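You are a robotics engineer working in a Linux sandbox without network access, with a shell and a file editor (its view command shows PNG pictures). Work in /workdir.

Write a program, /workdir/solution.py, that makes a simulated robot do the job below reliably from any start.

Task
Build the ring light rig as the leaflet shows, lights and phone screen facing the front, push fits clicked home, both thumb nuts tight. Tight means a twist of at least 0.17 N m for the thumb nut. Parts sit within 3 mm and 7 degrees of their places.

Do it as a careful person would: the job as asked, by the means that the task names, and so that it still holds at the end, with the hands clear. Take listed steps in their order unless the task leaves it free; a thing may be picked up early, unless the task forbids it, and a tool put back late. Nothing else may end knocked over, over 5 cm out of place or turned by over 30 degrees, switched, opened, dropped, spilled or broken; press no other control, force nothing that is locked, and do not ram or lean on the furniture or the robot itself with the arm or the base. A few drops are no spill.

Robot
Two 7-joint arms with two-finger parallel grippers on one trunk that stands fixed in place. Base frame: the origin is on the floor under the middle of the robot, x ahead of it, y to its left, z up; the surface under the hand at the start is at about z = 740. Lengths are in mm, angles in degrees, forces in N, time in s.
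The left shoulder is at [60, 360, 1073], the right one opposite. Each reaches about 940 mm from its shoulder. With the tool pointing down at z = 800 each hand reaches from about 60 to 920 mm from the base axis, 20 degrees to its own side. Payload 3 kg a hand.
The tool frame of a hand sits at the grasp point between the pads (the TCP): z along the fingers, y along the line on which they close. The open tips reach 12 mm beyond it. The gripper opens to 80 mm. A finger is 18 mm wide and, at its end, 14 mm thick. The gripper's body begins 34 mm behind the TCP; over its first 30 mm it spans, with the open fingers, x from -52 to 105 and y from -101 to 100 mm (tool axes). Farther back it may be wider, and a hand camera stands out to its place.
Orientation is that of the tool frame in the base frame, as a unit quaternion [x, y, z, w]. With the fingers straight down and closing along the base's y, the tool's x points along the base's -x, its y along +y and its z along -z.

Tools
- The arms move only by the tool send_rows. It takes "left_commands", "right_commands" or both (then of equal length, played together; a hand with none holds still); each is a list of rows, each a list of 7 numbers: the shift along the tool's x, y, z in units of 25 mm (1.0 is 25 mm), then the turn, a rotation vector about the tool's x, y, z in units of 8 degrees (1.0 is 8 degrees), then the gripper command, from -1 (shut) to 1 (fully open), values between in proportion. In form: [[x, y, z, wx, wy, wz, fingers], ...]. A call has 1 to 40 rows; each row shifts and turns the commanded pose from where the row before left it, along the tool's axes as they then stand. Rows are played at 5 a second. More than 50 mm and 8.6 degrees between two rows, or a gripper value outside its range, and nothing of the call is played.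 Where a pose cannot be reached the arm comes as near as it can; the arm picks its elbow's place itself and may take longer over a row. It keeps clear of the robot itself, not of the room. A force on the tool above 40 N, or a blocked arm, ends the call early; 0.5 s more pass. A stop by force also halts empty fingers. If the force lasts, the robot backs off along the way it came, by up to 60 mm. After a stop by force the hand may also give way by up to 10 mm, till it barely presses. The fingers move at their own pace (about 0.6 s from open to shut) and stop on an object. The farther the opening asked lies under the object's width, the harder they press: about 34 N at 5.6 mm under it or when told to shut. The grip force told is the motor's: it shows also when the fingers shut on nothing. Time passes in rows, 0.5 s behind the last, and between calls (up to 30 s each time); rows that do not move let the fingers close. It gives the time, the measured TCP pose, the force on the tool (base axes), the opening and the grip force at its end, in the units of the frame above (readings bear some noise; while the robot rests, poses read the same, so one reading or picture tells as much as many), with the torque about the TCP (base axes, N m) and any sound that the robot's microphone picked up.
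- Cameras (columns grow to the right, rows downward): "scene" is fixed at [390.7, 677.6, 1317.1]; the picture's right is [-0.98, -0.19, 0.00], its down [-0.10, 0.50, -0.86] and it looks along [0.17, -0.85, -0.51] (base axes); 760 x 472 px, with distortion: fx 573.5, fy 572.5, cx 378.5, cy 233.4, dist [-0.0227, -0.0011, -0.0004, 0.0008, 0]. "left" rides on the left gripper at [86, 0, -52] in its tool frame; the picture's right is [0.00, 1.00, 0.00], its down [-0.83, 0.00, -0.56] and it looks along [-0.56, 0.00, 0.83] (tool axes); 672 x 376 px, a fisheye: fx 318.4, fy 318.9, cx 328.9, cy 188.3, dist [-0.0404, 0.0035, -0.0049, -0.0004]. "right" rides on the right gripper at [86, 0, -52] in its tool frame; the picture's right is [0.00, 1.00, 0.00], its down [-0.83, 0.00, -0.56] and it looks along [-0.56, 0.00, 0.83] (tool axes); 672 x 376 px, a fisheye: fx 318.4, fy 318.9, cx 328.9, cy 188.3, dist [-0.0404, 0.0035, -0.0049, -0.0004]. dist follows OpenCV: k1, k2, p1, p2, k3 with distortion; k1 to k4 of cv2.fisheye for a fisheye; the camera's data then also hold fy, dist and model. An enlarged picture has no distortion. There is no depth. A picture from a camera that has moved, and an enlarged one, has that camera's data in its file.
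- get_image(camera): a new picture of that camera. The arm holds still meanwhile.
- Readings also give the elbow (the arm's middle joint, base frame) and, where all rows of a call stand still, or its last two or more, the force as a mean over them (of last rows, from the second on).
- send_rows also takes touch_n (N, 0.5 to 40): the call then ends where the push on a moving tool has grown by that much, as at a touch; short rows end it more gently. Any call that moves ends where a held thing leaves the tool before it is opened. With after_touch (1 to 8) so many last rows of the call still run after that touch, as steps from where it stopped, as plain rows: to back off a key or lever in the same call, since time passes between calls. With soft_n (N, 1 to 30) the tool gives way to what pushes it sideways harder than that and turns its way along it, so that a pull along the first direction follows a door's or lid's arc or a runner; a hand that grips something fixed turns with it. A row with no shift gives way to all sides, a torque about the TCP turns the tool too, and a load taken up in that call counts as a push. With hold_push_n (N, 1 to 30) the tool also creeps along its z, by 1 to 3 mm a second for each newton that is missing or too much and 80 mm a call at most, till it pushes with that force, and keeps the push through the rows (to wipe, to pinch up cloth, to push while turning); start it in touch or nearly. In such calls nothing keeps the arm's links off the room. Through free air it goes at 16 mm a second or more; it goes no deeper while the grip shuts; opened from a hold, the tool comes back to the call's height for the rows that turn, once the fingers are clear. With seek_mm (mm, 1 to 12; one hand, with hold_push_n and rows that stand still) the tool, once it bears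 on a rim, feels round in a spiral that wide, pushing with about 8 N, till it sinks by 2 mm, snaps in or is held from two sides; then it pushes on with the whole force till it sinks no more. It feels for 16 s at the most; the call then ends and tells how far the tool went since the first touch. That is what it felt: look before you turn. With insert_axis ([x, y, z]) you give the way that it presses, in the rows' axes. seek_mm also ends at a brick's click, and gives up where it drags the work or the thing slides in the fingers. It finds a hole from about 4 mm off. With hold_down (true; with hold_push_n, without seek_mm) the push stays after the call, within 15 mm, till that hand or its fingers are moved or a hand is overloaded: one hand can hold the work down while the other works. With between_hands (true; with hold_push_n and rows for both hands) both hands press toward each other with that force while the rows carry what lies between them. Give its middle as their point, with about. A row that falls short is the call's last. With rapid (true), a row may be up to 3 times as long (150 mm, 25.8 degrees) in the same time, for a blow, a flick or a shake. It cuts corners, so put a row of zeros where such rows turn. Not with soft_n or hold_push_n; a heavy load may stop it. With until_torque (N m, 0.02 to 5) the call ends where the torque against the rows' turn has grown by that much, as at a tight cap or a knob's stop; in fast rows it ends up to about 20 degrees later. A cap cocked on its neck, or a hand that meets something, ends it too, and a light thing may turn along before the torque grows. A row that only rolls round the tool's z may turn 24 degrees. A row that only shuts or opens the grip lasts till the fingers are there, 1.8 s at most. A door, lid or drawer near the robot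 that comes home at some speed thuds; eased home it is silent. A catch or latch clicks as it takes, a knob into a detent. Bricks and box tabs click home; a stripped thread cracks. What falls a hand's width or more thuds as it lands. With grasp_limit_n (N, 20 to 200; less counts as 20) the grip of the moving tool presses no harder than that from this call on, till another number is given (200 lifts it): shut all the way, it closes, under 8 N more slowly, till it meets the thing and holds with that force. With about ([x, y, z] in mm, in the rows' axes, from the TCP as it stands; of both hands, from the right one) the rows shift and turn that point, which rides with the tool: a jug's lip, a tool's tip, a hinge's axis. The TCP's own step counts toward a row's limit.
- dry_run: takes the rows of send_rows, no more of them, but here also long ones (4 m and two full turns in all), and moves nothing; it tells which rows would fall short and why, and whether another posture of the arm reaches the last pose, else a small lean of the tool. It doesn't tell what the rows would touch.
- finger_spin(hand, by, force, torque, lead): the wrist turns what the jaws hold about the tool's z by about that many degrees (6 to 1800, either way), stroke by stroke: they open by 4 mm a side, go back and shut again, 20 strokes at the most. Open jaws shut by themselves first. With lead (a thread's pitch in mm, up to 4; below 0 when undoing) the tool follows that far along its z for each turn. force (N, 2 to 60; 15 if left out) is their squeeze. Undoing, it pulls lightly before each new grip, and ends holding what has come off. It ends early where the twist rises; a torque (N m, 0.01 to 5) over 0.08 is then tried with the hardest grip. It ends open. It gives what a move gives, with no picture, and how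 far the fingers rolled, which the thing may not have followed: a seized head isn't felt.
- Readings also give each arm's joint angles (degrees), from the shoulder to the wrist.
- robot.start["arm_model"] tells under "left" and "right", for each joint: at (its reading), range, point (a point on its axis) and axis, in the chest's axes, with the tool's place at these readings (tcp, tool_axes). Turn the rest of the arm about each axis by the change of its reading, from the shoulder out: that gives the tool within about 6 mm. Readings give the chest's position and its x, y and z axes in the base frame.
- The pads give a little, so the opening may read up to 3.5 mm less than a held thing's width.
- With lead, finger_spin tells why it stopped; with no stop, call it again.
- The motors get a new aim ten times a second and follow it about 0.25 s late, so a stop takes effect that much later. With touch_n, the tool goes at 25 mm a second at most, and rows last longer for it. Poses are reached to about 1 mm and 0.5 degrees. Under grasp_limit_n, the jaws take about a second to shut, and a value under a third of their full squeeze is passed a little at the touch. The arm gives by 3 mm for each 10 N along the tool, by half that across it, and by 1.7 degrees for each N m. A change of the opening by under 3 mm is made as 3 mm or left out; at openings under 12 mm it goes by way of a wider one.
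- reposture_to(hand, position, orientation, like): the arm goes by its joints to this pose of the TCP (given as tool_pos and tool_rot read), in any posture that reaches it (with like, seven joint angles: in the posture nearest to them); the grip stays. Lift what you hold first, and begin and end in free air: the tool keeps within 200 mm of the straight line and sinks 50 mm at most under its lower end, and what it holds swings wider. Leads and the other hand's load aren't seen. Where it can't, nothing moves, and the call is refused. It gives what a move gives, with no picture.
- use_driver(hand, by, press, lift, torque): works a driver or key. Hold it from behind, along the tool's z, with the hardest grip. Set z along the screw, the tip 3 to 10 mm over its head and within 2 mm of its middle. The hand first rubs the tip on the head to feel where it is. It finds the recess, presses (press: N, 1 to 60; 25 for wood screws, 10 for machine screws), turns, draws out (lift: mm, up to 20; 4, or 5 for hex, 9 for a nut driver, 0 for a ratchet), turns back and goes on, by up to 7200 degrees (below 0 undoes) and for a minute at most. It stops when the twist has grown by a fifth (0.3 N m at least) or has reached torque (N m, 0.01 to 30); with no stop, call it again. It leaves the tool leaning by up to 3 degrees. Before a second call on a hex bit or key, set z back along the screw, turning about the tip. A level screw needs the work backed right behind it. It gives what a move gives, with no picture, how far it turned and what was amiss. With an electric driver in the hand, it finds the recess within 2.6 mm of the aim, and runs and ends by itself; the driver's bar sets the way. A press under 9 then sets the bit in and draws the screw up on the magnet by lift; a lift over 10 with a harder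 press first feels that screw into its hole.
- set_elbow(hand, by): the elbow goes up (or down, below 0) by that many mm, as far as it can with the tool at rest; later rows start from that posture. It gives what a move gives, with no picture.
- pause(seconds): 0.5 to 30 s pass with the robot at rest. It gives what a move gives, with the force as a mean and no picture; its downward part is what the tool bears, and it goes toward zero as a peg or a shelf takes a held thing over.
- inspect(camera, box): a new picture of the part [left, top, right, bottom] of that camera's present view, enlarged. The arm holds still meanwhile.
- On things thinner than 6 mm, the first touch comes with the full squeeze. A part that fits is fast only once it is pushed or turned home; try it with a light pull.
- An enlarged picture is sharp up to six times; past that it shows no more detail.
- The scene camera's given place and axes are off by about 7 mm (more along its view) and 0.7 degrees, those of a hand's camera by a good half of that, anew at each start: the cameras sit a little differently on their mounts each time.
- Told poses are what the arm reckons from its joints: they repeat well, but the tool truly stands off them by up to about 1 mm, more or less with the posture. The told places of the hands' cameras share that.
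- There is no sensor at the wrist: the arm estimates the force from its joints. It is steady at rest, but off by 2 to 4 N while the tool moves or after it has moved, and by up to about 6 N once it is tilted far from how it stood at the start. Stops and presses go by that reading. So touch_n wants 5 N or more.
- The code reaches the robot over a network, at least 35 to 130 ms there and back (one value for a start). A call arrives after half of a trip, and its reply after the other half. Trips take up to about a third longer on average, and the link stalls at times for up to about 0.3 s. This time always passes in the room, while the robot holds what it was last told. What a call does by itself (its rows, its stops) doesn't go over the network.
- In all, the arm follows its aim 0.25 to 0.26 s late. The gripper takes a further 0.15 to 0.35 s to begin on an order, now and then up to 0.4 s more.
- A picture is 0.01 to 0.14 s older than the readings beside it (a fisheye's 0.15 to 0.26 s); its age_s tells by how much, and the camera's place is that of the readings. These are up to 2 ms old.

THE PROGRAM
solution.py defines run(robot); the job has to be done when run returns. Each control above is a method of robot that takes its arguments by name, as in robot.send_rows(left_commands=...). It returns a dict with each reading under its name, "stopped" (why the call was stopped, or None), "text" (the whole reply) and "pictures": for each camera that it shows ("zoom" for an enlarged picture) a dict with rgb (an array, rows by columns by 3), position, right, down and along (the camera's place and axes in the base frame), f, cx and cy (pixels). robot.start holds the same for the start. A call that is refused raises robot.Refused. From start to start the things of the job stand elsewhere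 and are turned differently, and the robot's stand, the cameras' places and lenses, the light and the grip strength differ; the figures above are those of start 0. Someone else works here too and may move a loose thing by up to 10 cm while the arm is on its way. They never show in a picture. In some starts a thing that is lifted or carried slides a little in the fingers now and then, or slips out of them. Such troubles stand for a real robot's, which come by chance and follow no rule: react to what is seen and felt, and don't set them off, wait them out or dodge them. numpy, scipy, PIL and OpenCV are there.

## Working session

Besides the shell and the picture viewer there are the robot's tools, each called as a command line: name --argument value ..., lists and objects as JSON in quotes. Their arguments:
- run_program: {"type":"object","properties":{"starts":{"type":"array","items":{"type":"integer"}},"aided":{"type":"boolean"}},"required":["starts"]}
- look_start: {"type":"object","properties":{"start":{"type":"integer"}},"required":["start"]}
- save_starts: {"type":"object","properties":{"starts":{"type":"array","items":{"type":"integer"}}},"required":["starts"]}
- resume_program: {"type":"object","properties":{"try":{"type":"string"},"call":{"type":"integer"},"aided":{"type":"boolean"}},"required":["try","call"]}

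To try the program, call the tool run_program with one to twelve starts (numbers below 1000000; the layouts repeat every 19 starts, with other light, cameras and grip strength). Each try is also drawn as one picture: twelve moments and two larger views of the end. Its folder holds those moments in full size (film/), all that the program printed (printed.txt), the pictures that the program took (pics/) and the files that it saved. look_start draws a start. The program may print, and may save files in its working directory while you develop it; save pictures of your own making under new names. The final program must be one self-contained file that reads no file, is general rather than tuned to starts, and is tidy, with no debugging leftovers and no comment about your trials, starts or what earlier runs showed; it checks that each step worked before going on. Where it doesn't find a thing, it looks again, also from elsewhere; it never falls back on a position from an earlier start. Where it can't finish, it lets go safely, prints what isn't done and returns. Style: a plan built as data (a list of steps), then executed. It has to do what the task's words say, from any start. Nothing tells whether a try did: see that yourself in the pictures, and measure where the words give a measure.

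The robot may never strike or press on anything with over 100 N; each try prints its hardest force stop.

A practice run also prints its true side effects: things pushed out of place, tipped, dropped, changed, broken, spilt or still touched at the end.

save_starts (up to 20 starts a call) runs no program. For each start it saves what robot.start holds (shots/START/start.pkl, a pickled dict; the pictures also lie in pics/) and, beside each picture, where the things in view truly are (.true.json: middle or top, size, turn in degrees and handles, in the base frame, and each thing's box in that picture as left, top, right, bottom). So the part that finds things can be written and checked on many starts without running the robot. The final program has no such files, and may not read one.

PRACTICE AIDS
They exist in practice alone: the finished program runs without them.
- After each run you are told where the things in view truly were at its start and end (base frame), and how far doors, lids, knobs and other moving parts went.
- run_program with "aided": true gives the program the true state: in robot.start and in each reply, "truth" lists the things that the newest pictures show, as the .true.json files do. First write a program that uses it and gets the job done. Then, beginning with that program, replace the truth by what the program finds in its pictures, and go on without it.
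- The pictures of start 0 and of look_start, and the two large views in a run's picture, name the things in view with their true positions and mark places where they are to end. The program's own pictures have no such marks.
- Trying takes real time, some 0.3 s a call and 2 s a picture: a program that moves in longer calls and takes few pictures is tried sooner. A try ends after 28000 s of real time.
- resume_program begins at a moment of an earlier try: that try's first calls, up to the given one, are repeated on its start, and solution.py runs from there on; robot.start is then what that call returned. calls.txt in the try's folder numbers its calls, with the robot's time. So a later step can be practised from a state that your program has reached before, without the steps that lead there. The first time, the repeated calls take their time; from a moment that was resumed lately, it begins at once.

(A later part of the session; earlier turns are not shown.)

```bash
cd /workdir && md5sum solution.py && cat src/70_skills.py
```

```text
fc8441f3fb63d27511d7e163b0c74f30  solution.py
# ---------------------------------------------------------------------------------------------
# Fetching and laying down
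# ---------------------------------------------------------------------------------------------

TOUCH, LIGHT, GENTLE, FIRM, HARD = 8.0, (14,), (14, 19, 25), (16, 23, 31), (16, 23, 31, 36)
FROM_ABOVE = turn(X, 180)


def close_in(arm, thing, grasp, width):
    """Moves the open fingers around a thing and shuts them; draws back if that fails."""
    goal, hover = thing.pose @ grasp, arm.tool
    arm.move(goal @ shift(z=-40), goal, touch_n=TOUCH)
    try:
        if apart(arm.tool, goal)[0] > 3:
            raise Trouble(f"the fingers met something on the way to the {thing.name}")
        arm.take(thing, grasp, width)
    except Trouble:
        arm.move(hover)
        raise


def fingertips_at(spot, leans):
    """Tool poses from above in which the tips of the shut fingers end at a spot."""
    return np.array([pose(spot) @ turn(Z, yaw) @ turn(Y, lean) @ FROM_ABOVE @ shift(z=-12)
                     for yaw in range(0, 360, 30) for lean in leans])


def shoves(cell, thing, stroke):
    """The holds of the shut fingers behind a thing from which they can push it by this stroke."""
    points, middle = apply(thing.pose, thing.kind.outer_points), apply(thing.pose, thing.kind.weight_at)
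    path = apply(np.array([shift(*stroke * share + 3 * Z) for share in (0.3, 0.6, 1.0)]), points)
    if not inside(cell.table, path, 20).all() or cell.room(path, np.zeros(len(points)), [thing]).min() < 0:
        return []
    behind = middle + unit(stroke) * (np.min((points - middle) @ unit(stroke)) - 20)
    tools = fingertips_at((*behind[:2], points[:, 2].min() + 8), range(-45, 46, 15))
    tools = tools[clearance(*hand_balls(tools, 0), [(thing.kind.hull, thing.pose)], 3) > 2]
    grasps, found = Grasps(inverse(thing.pose) @ tools, np.zeros(len(tools)), np.zeros(len(tools))), []
    for arm in cell.arms:
        starts, ends = (holds(arm, thing, (T @ thing.pose)[None], grasps, PRESSING) for T in (shift(), shift(*stroke)))
        both = np.flatnonzero(np.isin(starts.number, ends.number))
        found += [Route(starts.cost[k], arm, pick_out(starts, k)) for k in both[:1]]
    return found


def shove(cell, thing):
    """Pushes a thing that no hand can grasp toward where one can."""
    here, options = thing.pose, []
    for stroke in level(circle(90, 12), 0):
        found = shoves(cell, thing, stroke)
        thing.pose = shift(*0.85 * stroke) @ here
        if found:
            after = min(picks(arm, thing).cost.min(initial=20) for arm in cell.arms) + thing.pose[0, 3] / 100
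            options += [(cost + after, arm, hold, stroke) for cost, arm, hold in found]
        thing.pose = here
    if not options:
        raise Trouble(f"no hand can get at the {thing.name}")
    _, arm, hold, stroke = min(options, key=lambda option: option[0])
    tool = hold.place @ hold.grasp
    trace(f"shove {arm.side} {stroke} from {tool[:3, 3]} {tool[:3, 2]}")  # dev
    arm.grip(0)
    travel(arm, shift(z=PRESSING.rise) @ tool, hold.q)
    arm.move(tool, shift(*stroke) @ tool, step=5, touch_n=TOUCH)
    thing.pose = shift(*0.85 * (arm.tool - tool)[:3, 3] * (1, 1, 0)) @ here
    arm.glide(shift(*PRESSING.rise * Z - 0.1 * stroke) @ arm.tool, step=10)
    arm.grip(60)
    look_closer(arm, thing)
    if thing.pose is None:
        raise Trouble(f"the {thing.name} has rolled away")


def pick(cell, task):
    """Lifts a task's thing by a grasp from which it can get to its goal; gives the arm that holds it."""
    thing = task.thing
    for _ in range(5):
        cost, arm, hold = route(cell, task)
        if arm is None:
            shove(cell, thing)
            continue
        trace(f"route {arm.side} {cost:.1f} grasp {hold.grasp[:3, 3].round()} {hold.grasp[:3, 2].round(1)} w{hold.width}")  # dev
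        thing.pose = hold.place
        if not make_way_to(arm, hold.place @ hold.grasp @ shift(z=-PICKING.back), hold.q):
            thing.bad_grasps.append(hold.place @ hold.grasp)
            continue
        arm.grip(hold.width + PICKING.spare)
        if not locate(arm, thing):
            continue
        try:
            close_in(arm, thing, hold.grasp, hold.width)
        except Trouble as trouble:
            print(trouble)
            if locate(arm, thing):
                thing.bad_grasps.append(thing.pose @ hold.grasp)
            continue
        arm.glide(shift(z=PICKING.rise) @ arm.tool, step=10)
        return arm
    raise Trouble(f"the {thing.name} could not be picked up")


def hand_over(giver, task):
    """Passes the load to the other hand, in a grasp by which that can put it at its goal, if there is a way to."""
    taker, thing, cell = giver.other, giver.load, giver.cell
    wanted = best_per_grasp(puts(taker, task, thing.kind.grasps))
    meeting = thing.kind.light and exchange(giver, thing, giver.grasp, giver.held_width, wanted)
    if meeting:
        travel(giver, meeting.at @ giver.grasp, meeting.giver_q)
        travel(taker, thing.pose @ meeting.grasp @ shift(z=-70), meeting.taker_q)
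        taker.grip(meeting.width + 14)
        views = both_look(cell, around(thing))
        results = [fit([guess], views, cell.shapes([thing])) for guess in [in_fingers(giver, 4), *slides(giver, views)]]
        thing.pose = unsquashed(max(results, key=lambda result: result.support[0]).poses[0])
        trace_look(cell, views, [thing], [thing.pose], f"handover {[r.support.round(2) for r in results]}")  # dev
        before, giver.grasp = giver.grasp, inverse(thing.pose) @ giver.tool
        if max(apart(before, giver.grasp)) > 5:
            raise Trouble(f"the {thing.name} has slid in the fingers")
        close_in(taker, thing, meeting.grasp, meeting.width)
        let_go(giver, Sweep(10, 0, 70))


def bring(cell, task):
    """Gets a task's thing above its goal, into a hand that can put it there; gives that arm and the exact goal."""
    for _ in range(3):
        arm = cell.holder(task.thing) or pick(cell, task)
        if arm.sure and not len(puts(arm, task).cost):
            hand_over(arm, task)
            arm = cell.holder(task.thing)
        ends = puts(arm, task)
        if arm.sure and len(ends.cost):
            best = np.argmin(ends.cost + np.linalg.norm(ends.q - arm.joints, axis=1) / 200)
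            travel(arm, shift(z=task.sweep.rise) @ ends.place[best] @ arm.grasp, ends.q[best])
            return arm, ends.place[best]
        put_aside(arm, task)
    raise Trouble(f"no hand can get the {task.thing.name} to its place")


def let_go(arm, sweep):
    arm.release(arm.held_width + sweep.spare + (6 if arm.load.kind.soft else 2))
    arm.glide(arm.tool @ shift(z=-sweep.back), step=12)


def lay_down(arm, place):
    """Lowers the load from just above a place on the table until it stands, and lets go."""
    thing = arm.load
    if not arm.move(shift(z=10) @ place @ arm.grasp, step=8, touch_n=TOUCH):
        arm.move(shift(z=-10) @ place @ arm.grasp, step=1.5, touch_n=TOUCH)
    thing.pose = levelled(thing.pose, place, thing.kind.shape.middle)
    let_go(arm, LAYING)
    locate(arm, thing)


def put_aside(arm, task=None):
    """Lays the load on a free spot of the table; with a task, so that it can best be taken anew for that.
    If the grasp allows none of the poses in which it rests, it is set down as it hangs."""
    thing, cell, held, choices = arm.load, arm.cell, arm.load.pose, []
    lowest = lambda T: apply(T, thing.kind.shape.points)[:, 2].min()
    hanging = FROM_ABOVE @ inverse(arm.grasp)
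    hanging = shift(z=-min(lowest(hanging), -15)) @ hanging
    wish = (cell.table[0, 0] + 150, 0.4 * arm.model.shoulder[1])
    rests = [rest for rest in thing.kind.rests if lowest(rest) < 1] + [hanging]
    for rest, yaw in itertools.product(rests, range(0, 360, 45)):
        turned = turn(Z, yaw) @ rest
        twins = (turned @ thing.kind.symmetry @ arm.grasp)[:, 2]
        if np.any((twins[:, 2] < -0.2) & (np.abs(twins[:, 1]) < 0.3)) and (not choices or task and rest is not hanging):
            spots = free_spots(cell, thing, turned[None], wish)[:200:8, None] @ thing.kind.symmetry
            ends = holds(arm, thing, spots.reshape(-1, 4, 4), present_grasp(arm), LAYING, lenient=rest is hanging)
            if len(ends.cost):
                thing.pose = ends.place[0]
                choices.append((ends.cost[0] + (route(cell, task).cost if task else 0), pick_out(ends, 0)))
                thing.pose = held
    if not choices:
        raise Trouble(f"there is no place to lay the {thing.name} down")
    end = min(choices, key=lambda choice: choice[0])[1]
    travel(arm, shift(z=LAYING.rise) @ end.place @ arm.grasp, end.q)
    lay_down(arm, end.place)


# ---------------------------------------------------------------------------------------------
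# Building
# ---------------------------------------------------------------------------------------------

PITCH, THREAD, STROKE, TIGHT = 1.0, 6.0, 80, 0.25
HOME, DEEPEST, BAR_THICKNESS = 2.0, 15.0, 12.0
SPINNING = Sweep(spare=16, rise=0, back=60, rolls=tuple(np.linspace(-STROKE / 2, STROKE / 2, 5)))
MOUNTING, CLAMPING = Sweep(spare=10, rise=30, back=60), Sweep(spare=11, rise=0, back=60)


def task_of(cell, step):
    sweep = MOUNTING._replace(rise=MOUNTING.rise + step.depth)
    return Task(cell.things[step.part], cell.things[step.host].pose @ shift(*step.seat), sweep)


def foreseen_cost(cell, step):
    """The cost of a step once all earlier parts are on the rig; infinite only if the part's place is out of reach
    or something stands in its way down."""
    poses, rig = {thing: thing.pose for thing in cell.things.values()}, [cell.things["base"]]
    for earlier in PLAN[:PLAN.index(step)]:
        if earlier.host:
            rig.append(cell.things[earlier.part])
            rig[-1].pose = task_of(cell, earlier).goal
    task = task_of(cell, step)
    cost = min(route(cell, task).cost, LAYING_ANEW)
    task.thing.pose = task.goal
    way = apply(np.array([shift(z=z) @ task.goal for z in (0, 25, 50)]), task.thing.kind.outer_points)
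    later_holds = {start_on: spinning_holds, screw_on: spinning_holds, clamp_on: clamping_holds}.get(step.skill)
    if cell.room(way, np.zeros(way.shape[1]), [*rig, task.thing], 25).min() < 20:
        cost = np.inf
    elif cost == LAYING_ANEW and not any(len(puts(arm, task, task.thing.kind.grasps).cost) for arm in cell.arms):
        cost = np.inf
    elif later_holds and not later_holds(cell, task.thing):
        cost = np.inf
    for thing, T in poses.items():
        thing.pose = T
    return cost


def movable(cell, part):
    """Whether a part lies on the table itself, and a hand can get at it."""
    lowest = apply(part.pose, part.kind.shape.points)[:, 2].min()
    return lowest < TABLE + 5 and any(len(picks(arm, part).cost) for arm in cell.arms)


def building_cost(cell, limit):
    """The cost of all mounting steps, as far as it stays below the limit. An awkward part can be moved beforehand."""
    total = 0.0
    for step in PLAN:
        if step.host and total < limit:
            cost = foreseen_cost(cell, step)
            avoidable = AWKWARD < cost < np.inf and movable(cell, cell.things[step.part])
            total += min(cost, AWKWARD - 1 if avoidable else 100) ** 1.5
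    return total


def rearrange(cell, thing, yaws, wish, cost_at):
    """Moves a thing to the cheapest of some free spots near the wished one, unless it is better where it lies."""
    here, tried = thing.pose, []
    flat = pose((0, 0, here[2, 3] - TABLE), here[:3, :3])
    best, least = here, np.inf
    for spot in [here, *free_spots(cell, thing, np.array([turn(Z, yaw) @ flat for yaw in yaws]), wish)]:
        if len(tried) < 14 and not any(apart(spot, other)[0] + 2 * apart(spot, other)[1] < 65 for other in tried):
            thing.pose = spot
            cost = cost_at(least) + 3 * bool(tried)
            thing.pose = here
            trace(f"{thing.name[:4]} at {spot[:2, 3].round()} {np.degrees(np.arctan2(spot[1, 0], spot[0, 0])):.0f}: {cost:.1f}")  # dev
            if cost < least and (not tried or route(cell, Task(thing, spot, LAYING)).cost < AWKWARD):
                best, least = spot, cost
            tried.append(spot)
    if best is not here:
        lay_down(*bring(cell, Task(thing, best, LAYING)))


def empty_hands(cell, but=None):
    """Lays down what the hands hold, but for the part of this name."""
    for arm in cell.arms:
        if arm.load and arm.load.name != but:
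            put_aside(arm)


def stand(cell, step):
    """Stands the base where all parts can be brought to it, with its front toward the robot."""
    def cost_at(limit):
        ahead, aside = base.pose[:2, 3] - wish
        turned = angle_between(base.pose[:3, 1], X)
        cost = (ahead / 150) ** 2 + (aside / 80) ** 2 + (aside / 190) ** 6 + (turned / 30) ** 2
        return cost + building_cost(cell, limit - cost)

    empty_hands(cell)
    base, wish = cell.things[step.part], (cell.table[0, 0] + 220, -120)
    facing = np.degrees(np.arctan2(base.pose[0, 0], base.pose[1, 0])) + 180
    rearrange(cell, base, facing + np.array([0, -15, 15, -30, 30]), wish, cost_at)
    base.mounted = base.captive = True


def make_room(cell, step):
    """Moves the parts that would be hard to get at once the rig stands."""
    middle = cell.things["base"].pose[1, 3]
    for later in PLAN:
        if later.host and foreseen_cost(cell, later) > AWKWARD and movable(cell, cell.things[later.part]):
            part = cell.things[later.part]
            wish = cell.table[0, 0] + 160, middle + np.copysign(290, part.pose[1, 3] - middle)
            rearrange(cell, part, range(0, 360, 45), wish, lambda limit: foreseen_cost(cell, later))


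def offset(part, seat):
    """The twist by which a part is off a seat."""
    twist = to_twist(inverse(part.kind.twin(seat, part.pose)) @ part.pose)
    return twist * (1, 1, 1, 1, 1, not part.kind.round)


def steer(arm, goal):
    """Moves to a goal nearby, and once more if the readings at rest show the tool beside it."""
    for _ in range(2):
        stopped = arm.move(goal, step=8, swing=3, touch_n=TOUCH)
        arm.cell.rest()
        if stopped or apart(arm.tool, goal)[0] < 0.6:
            break


def line_up(arm, step):
    """Measures and steers until the load hangs right over its peg, stud or socket; gives its seat as it is now."""
    part, host, planned = arm.load, arm.cell.things[step.host], arm.grasp
    for gap, reach in ((6, 7), (2.5, 4), (2.5, 3), (2.5, 3)):
        focus = apply(host.pose, np.add(step.seat, (0, 0, step.depth)))
        seat = part.kind.twin(measure(arm, host, focus, reach) @ shift(*step.seat), part.pose)
        off = offset(part, seat)
        trace(f"{part.name} off {off.round(1)}")  # dev
        slid, turned = apart(planned, arm.grasp)
        if turned > 15 or max(slid, turned) > 4 and not len(puts(arm, task_of(arm.cell, step)).cost):
            raise Trouble(f"the {part.name} does not sit in the fingers as planned")
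        steer(arm, seat @ shift(z=step.depth + gap) @ arm.grasp)
        if gap < 6 and np.linalg.norm(off[:2]) < 1.2 and np.linalg.norm(off[3:]) < 2:
            break
    return seat


def push(arm, down, force):
    """Moves the tool on in this direction until it meets this force."""
    arm.move(shift(*(8 + force) * down) @ arm.tool, step=1.0, touch_n=force)


def seek(arm, down):
    """Feels round on a rim, pressing lightly in this direction, until the load sinks in."""
    arm.move(arm.tool, hold_push_n=TOUCH, seek_mm=3, insert_axis=(down @ arm.tool[:3, :3]).tolist())


def lower(arm, step, seat, forces, short):
    """Lowers the load onto its host, and pushes with each of these forces in turn until it clicks or is no more
    than `short` above its seat. Tells whether it got past the rim, or as far as it was meant to. A soft load would
    jam while it is squashed, so from the host's tip on the fingers only guide it."""
    part, cell, clicks, rim = arm.load, arm.cell, arm.cell.clicks, step.depth - 5
    if part.kind.soft:
        arm.move(seat @ shift(z=step.depth - 2) @ arm.grasp, step=1.5, touch_n=TOUCH)
        arm.grip(part.kind.pinches[0].width + 1)
    arm.move(seat @ shift(z=-DEEPEST if forces else short) @ arm.grasp, step=1.5, touch_n=TOUCH)
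    if forces and offset(part, seat)[2] > rim:
        trace(f"on the rim {offset(part, seat).round(1)}")  # dev
        seek(arm, -seat[:3, 2])
    for force in forces:
        height = offset(part, seat)[2]
        trace(f"lowered {offset(part, seat).round(1)}")  # dev
        if height < max(short + 1.5, -DEEPEST) or cell.clicks > clicks or force > forces[0] and height > rim:
            break
        push(arm, -seat[:3, 2], force)
    trace(f"pushed {offset(part, seat).round(1)}")  # dev
    return offset(part, seat)[2] < max(rim, short + 1.5)


def insert(cell, step, forces, short):
    """Fetches a part and puts it on its host. If it only meets the rim, it is lifted, lined up anew and aimed a
    little nearer to the watching camera or farther from it, for that is the way in which pictures tell least."""
    task, host = task_of(cell, step), cell.things[step.host]
    arm, place = bring(cell, task)
    part, clicks = arm.load, cell.clicks
    watch(arm.other, apply(place, (0, 0, step.depth)), [part, host], sweep_poses(place @ arm.grasp, task.sweep))
    away = unit((place - arm.other.tool @ CAMERA)[:3, 3] * (1, 1, 0))
    for nudge in (0, -1.5, 1.5, 0):
        seat = shift(*nudge * away) @ line_up(arm, step)
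        if cell.thudded:
            raise Trouble("something has fallen")
        if nudge:
            steer(arm, shift(*nudge * away) @ arm.tool)
        above = shift(z=8) @ arm.tool
        try:
            entered = lower(arm, step, seat, forces, short)
        except Trouble:
            arm.move(above, step=8)
            raise
        if entered:
            part.mounted = True
            let_go(arm, task.sweep)
            part.clicked = cell.clicks > clicks
            return
        arm.glide(above, step=8)
    raise Trouble(f"the {part.name} does not go onto the {host.name}")


def height_on_host(cell, step):
    """Measures how far a part stands above its seat, and its pose. If it does not stand there, it counts as loose."""
    part, host = cell.things[step.part], cell.things[step.host]
    part.pose = seat = part.kind.twin(host.pose @ shift(*step.seat), part.pose)
    views = both_look(cell, around(part, 18)) + both_look(cell, None)
    for tilts in ([np.eye(4)], [turn(axis, angle) for axis in (X, Y) for angle in (-4, 0, 4)]):
        guesses = [Guess(part.kind.shape, seat @ shift(z=z) @ tilt, seat, np.array([2, 2, 4, 2, 2, 3.0]))
                   for z in range(0, 6 if part.clicked else step.depth, 5) for tilt in tilts]
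        result = fit_on_rig(cell, views, part, guesses, host, 5)
        if result.support[0] > GOOD_SUPPORT:
            break
    part.pose = result.poses[0]
    off = offset(part, result.poses[1] @ shift(*step.seat))
    trace(f"{part.name} sits {off.round(1)}")  # dev
    if not part.clicked and result.support[0] < SUPPORT:
        part.mounted, part.pose = False, None
        raise Trouble(f"the {part.name} is not on the {host.name}")
    if not part.clicked and (np.linalg.norm(off[:2]) > 4 or np.linalg.norm(off[3:]) > 7):
        part.mounted = False
        raise Trouble(f"the {part.name} sits askew")
    height = 0.0 if part.clicked and (off[2] < 2 * HOME or result.support[0] < SUPPORT + 0.1) else off[2]
    part.pose = host.pose @ shift(*step.seat) @ shift(z=height * (height > HOME)) @ turn(Z, np.clip(off[5], -4, 4))
    return height, result.poses[0]


def best_holds(cell, part, tools, width, sweep):
    """For each arm that can get at a mounted part with one of these tool poses: the cost, the arm and its hold."""
    best, grasps = [], Grasps(np.array(tools), np.full(len(tools), width), np.zeros(len(tools)))
    for arm in cell.arms:
        found = holds(arm, part, part.pose @ part.kind.symmetry, grasps, sweep)
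        cost = found.cost + np.linalg.norm(found.q - arm.joints, axis=1) / 100
        best += [Route(cost.min(), arm, pick_out(found, cost.argmin()))] if len(cost) else []
    return sorted(best, key=lambda option: option.cost)


def spinning_holds(cell, nut):
    return best_holds(cell, nut, [shift(z=20) @ FROM_ABOVE], 25, SPINNING)


def pressing_holds(cell, part):
    """The tips of the shut fingers lie on top of the part. On the cross bar they stand apart, on either side of the
    column's peg, so that they level it if it is wedged there."""
    if part.name == "cross bar":
        tools = [shift(z=BAR_THICKNESS) @ turn(Z, yaw) @ turn(Y, lean) @ FROM_ABOVE @ shift(z=-12)
                 for yaw in (-90, 90) for lean in (-15, 0, 15)]
        return best_holds(cell, part, tools, 50, PRESSING)
    return best_holds(cell, part, fingertips_at(part.kind.shape.high * Z, range(-30, 31, 15)), 0, PRESSING)


def clamping_holds(cell, part):
    """One finger lies on top of the part, and the other one under the cross bar."""
    top, underside = part.kind.shape.high[2], -BAR_THICKNESS
    tools = [turn(Z, yaw) @ pose((0, 0, (top + underside) / 2), axes(Y, up))
             for yaw in range(-30, 31, 15) for up in (Z, -Z)]
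    return best_holds(cell, part, tools, top - underside + 3, CLAMPING)


def hover_over(part, options, sweep):
    """Takes one hand over a mounted part and the other one to where it can watch; gives the first and its hold."""
    for _, arm, hold in options:
        tool = hold.place @ hold.grasp
        if make_way_to(arm, shift(z=sweep.rise) @ tool @ shift(z=-sweep.back), hold.q):
            arm.grip(hold.width + sweep.spare)
            watch(arm.other, part.pose[:3, 3], [part], sweep_poses(tool, sweep))
            return arm, hold
    raise Trouble(f"no hand can get at the {part.name}")


def press(cell, step, forces=HARD):
    """Presses a part down with the fingertips, with each of these forces in turn until it clicks."""
    part, clicks = cell.things[step.part], cell.clicks
    arm, hold = hover_over(part, pressing_holds(cell, part), PRESSING)
    tool, hover = hold.place @ hold.grasp, arm.tool
    arm.move(shift(z=10) @ tool, step=8, touch_n=TOUCH)
    arm.move(shift(z=-20 - step.depth) @ tool, step=1.5, touch_n=TOUCH)
    for force in forces:
        if cell.clicks == clicks:
            push(arm, -Z, force)
    arm.glide(hover, step=8)
    arm.grip(60)
    part.clicked |= cell.clicks > clicks


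def clamp(cell, step):
    """Squeezes a part onto the cross bar between the fingers, which puts no load on the rest of the rig."""
    part, clicks = cell.things[step.part], cell.clicks
    arm, hold = hover_over(part, clamping_holds(cell, part), CLAMPING)
    height, seen = height_on_host(cell, step)
    tool, hover = part.kind.twin(seen, hold.place) @ shift(z=-height) @ hold.grasp, arm.tool
    if height < CLAMPING.spare - 4:
        steer(arm, tool @ shift(z=-30))
        steer(arm, tool)
        if apart(arm.tool, tool)[0] < 2:
            arm.grip(0)
            arm.grip(0)
            arm.grip(80)
        arm.glide(tool @ shift(z=-30), hover, step=12)
    part.clicked |= cell.clicks > clicks


def secure(cell):
    """Presses the ring light home again if a load on the cross bar has levered it off its peg."""
    if cell.popped and cell.things["ring light"].mounted:
        cell.popped = False
        press(cell, step_of(cell.things["ring light"]))


def set_on(cell, step, forces=LIGHT, short=0):
    """A part that only has to be put on; it is pressed lightly if it stays too high."""
    part = cell.things[step.part]
    if not part.mounted:
        insert(cell, step, forces, short)
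    for last in (False, True):
        secure(cell)
        if height_on_host(cell, step)[0] < HOME:
            return
        if not last:
            press(cell, step, LIGHT)
    part.mounted = False
    raise Trouble(f"the {part.name} does not go all the way down")


def push_on(cell, step, forces=FIRM, short=-np.inf, means=(press,)):
    """A push fit. Until it has clicked and is down on its seat, these further means are used in turn."""
    part = cell.things[step.part]
    if not part.mounted:
        insert(cell, step, forces, short)
    for further in (*means, None):
        secure(cell)
        if height_on_host(cell, step)[0] < HOME and part.clicked:
            return
        if further:
            further(cell, step)
    raise Trouble(f"the {part.name} has not clicked home")


def slip_on(cell, step):
    """A soft push fit. It slides down its host, and a light press clicks it home."""
    push_on(cell, step, forces=(), short=4, means=(partial(press, forces=GENTLE),))


def clamp_on(cell, step):
    """A push fit on the cross bar's short arm, where a push from above would lever the ring light off."""
    push_on(cell, step, forces=(), short=4, means=(clamp, press))


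def ease_on(cell, step):
    """A part that is put on the cross bar's short arm without any push."""
    set_on(cell, step, forces=(), short=1)


def spin(cell, step, turns):
    """Sets a thumb nut on its stud, unless it is there, and spins it down stroke by stroke, by so many turns at the
    most. Tells whether it has come tight."""
    nut = cell.things[step.part]
    if not nut.mounted:
        insert(cell, step, LIGHT, short=THREAD)
    nut.pose = cell.things[step.host].pose @ shift(*step.seat)
    arm, hold = hover_over(nut, spinning_holds(cell, nut), SPINNING)
    height, seen = height_on_host(cell, step)
    first = pose(apply(seen, hold.grasp[:3, 3]), (hold.place @ hold.grasp)[:3, :3]) @ turn(Z, -STROKE / 2)
    hover, stopped = arm.tool, None
    steer(arm, first @ shift(z=-25))
    steer(arm, first)
    for turned in np.arange(0, turns, STROKE / 360):
        back = arm.tool @ turn(Z, to_twist(inverse(arm.tool) @ first)[5])
        arm.move(back, first @ shift(z=min(turned * PITCH, height)), swing=23)
        stopped = cell.call("finger_spin", hand=arm.side, by=STROKE, lead=PITCH, torque=TIGHT)["stopped"]
        if stopped:
            break
    arm.grip(arm.opening)
    arm.glide(arm.tool @ shift(z=-25), hover, step=12)
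    return "torque asked" in str(stopped)


def start_on(cell, step):
    """A thumb nut that is only given its first turn, which keeps the part under it on the stud."""
    spin(cell, step, turns=1)
    height_on_host(cell, step)


def screw_on(cell, step):
    """A thumb nut that is spun down until it is tight."""
    tight = spin(cell, step, turns=(THREAD + 3) / PITCH)
    if height_on_host(cell, step)[0] > HOME or not tight:
        raise Trouble(f"the {step.part} is not tight yet")
    for thing in cell.rig():
        thing.captive = True


def tighten(cell, step):
    """A thumb nut that has been started before."""
    screw_on(cell, step_of(cell.things[step.part]))


def clear_hands(cell):
    """Lays down what the hands still hold and takes them away from the rig, as far as that can be done."""
    for action in [partial(empty_hands, cell)] + 2 * [partial(park, arm) for arm in cell.arms]:
        try:
            action()
        except Trouble as trouble:
            print(trouble)


def withdraw(cell, step):
    clear_hands(cell)
    if cell.thudded:
        raise Trouble("something has fallen")
```

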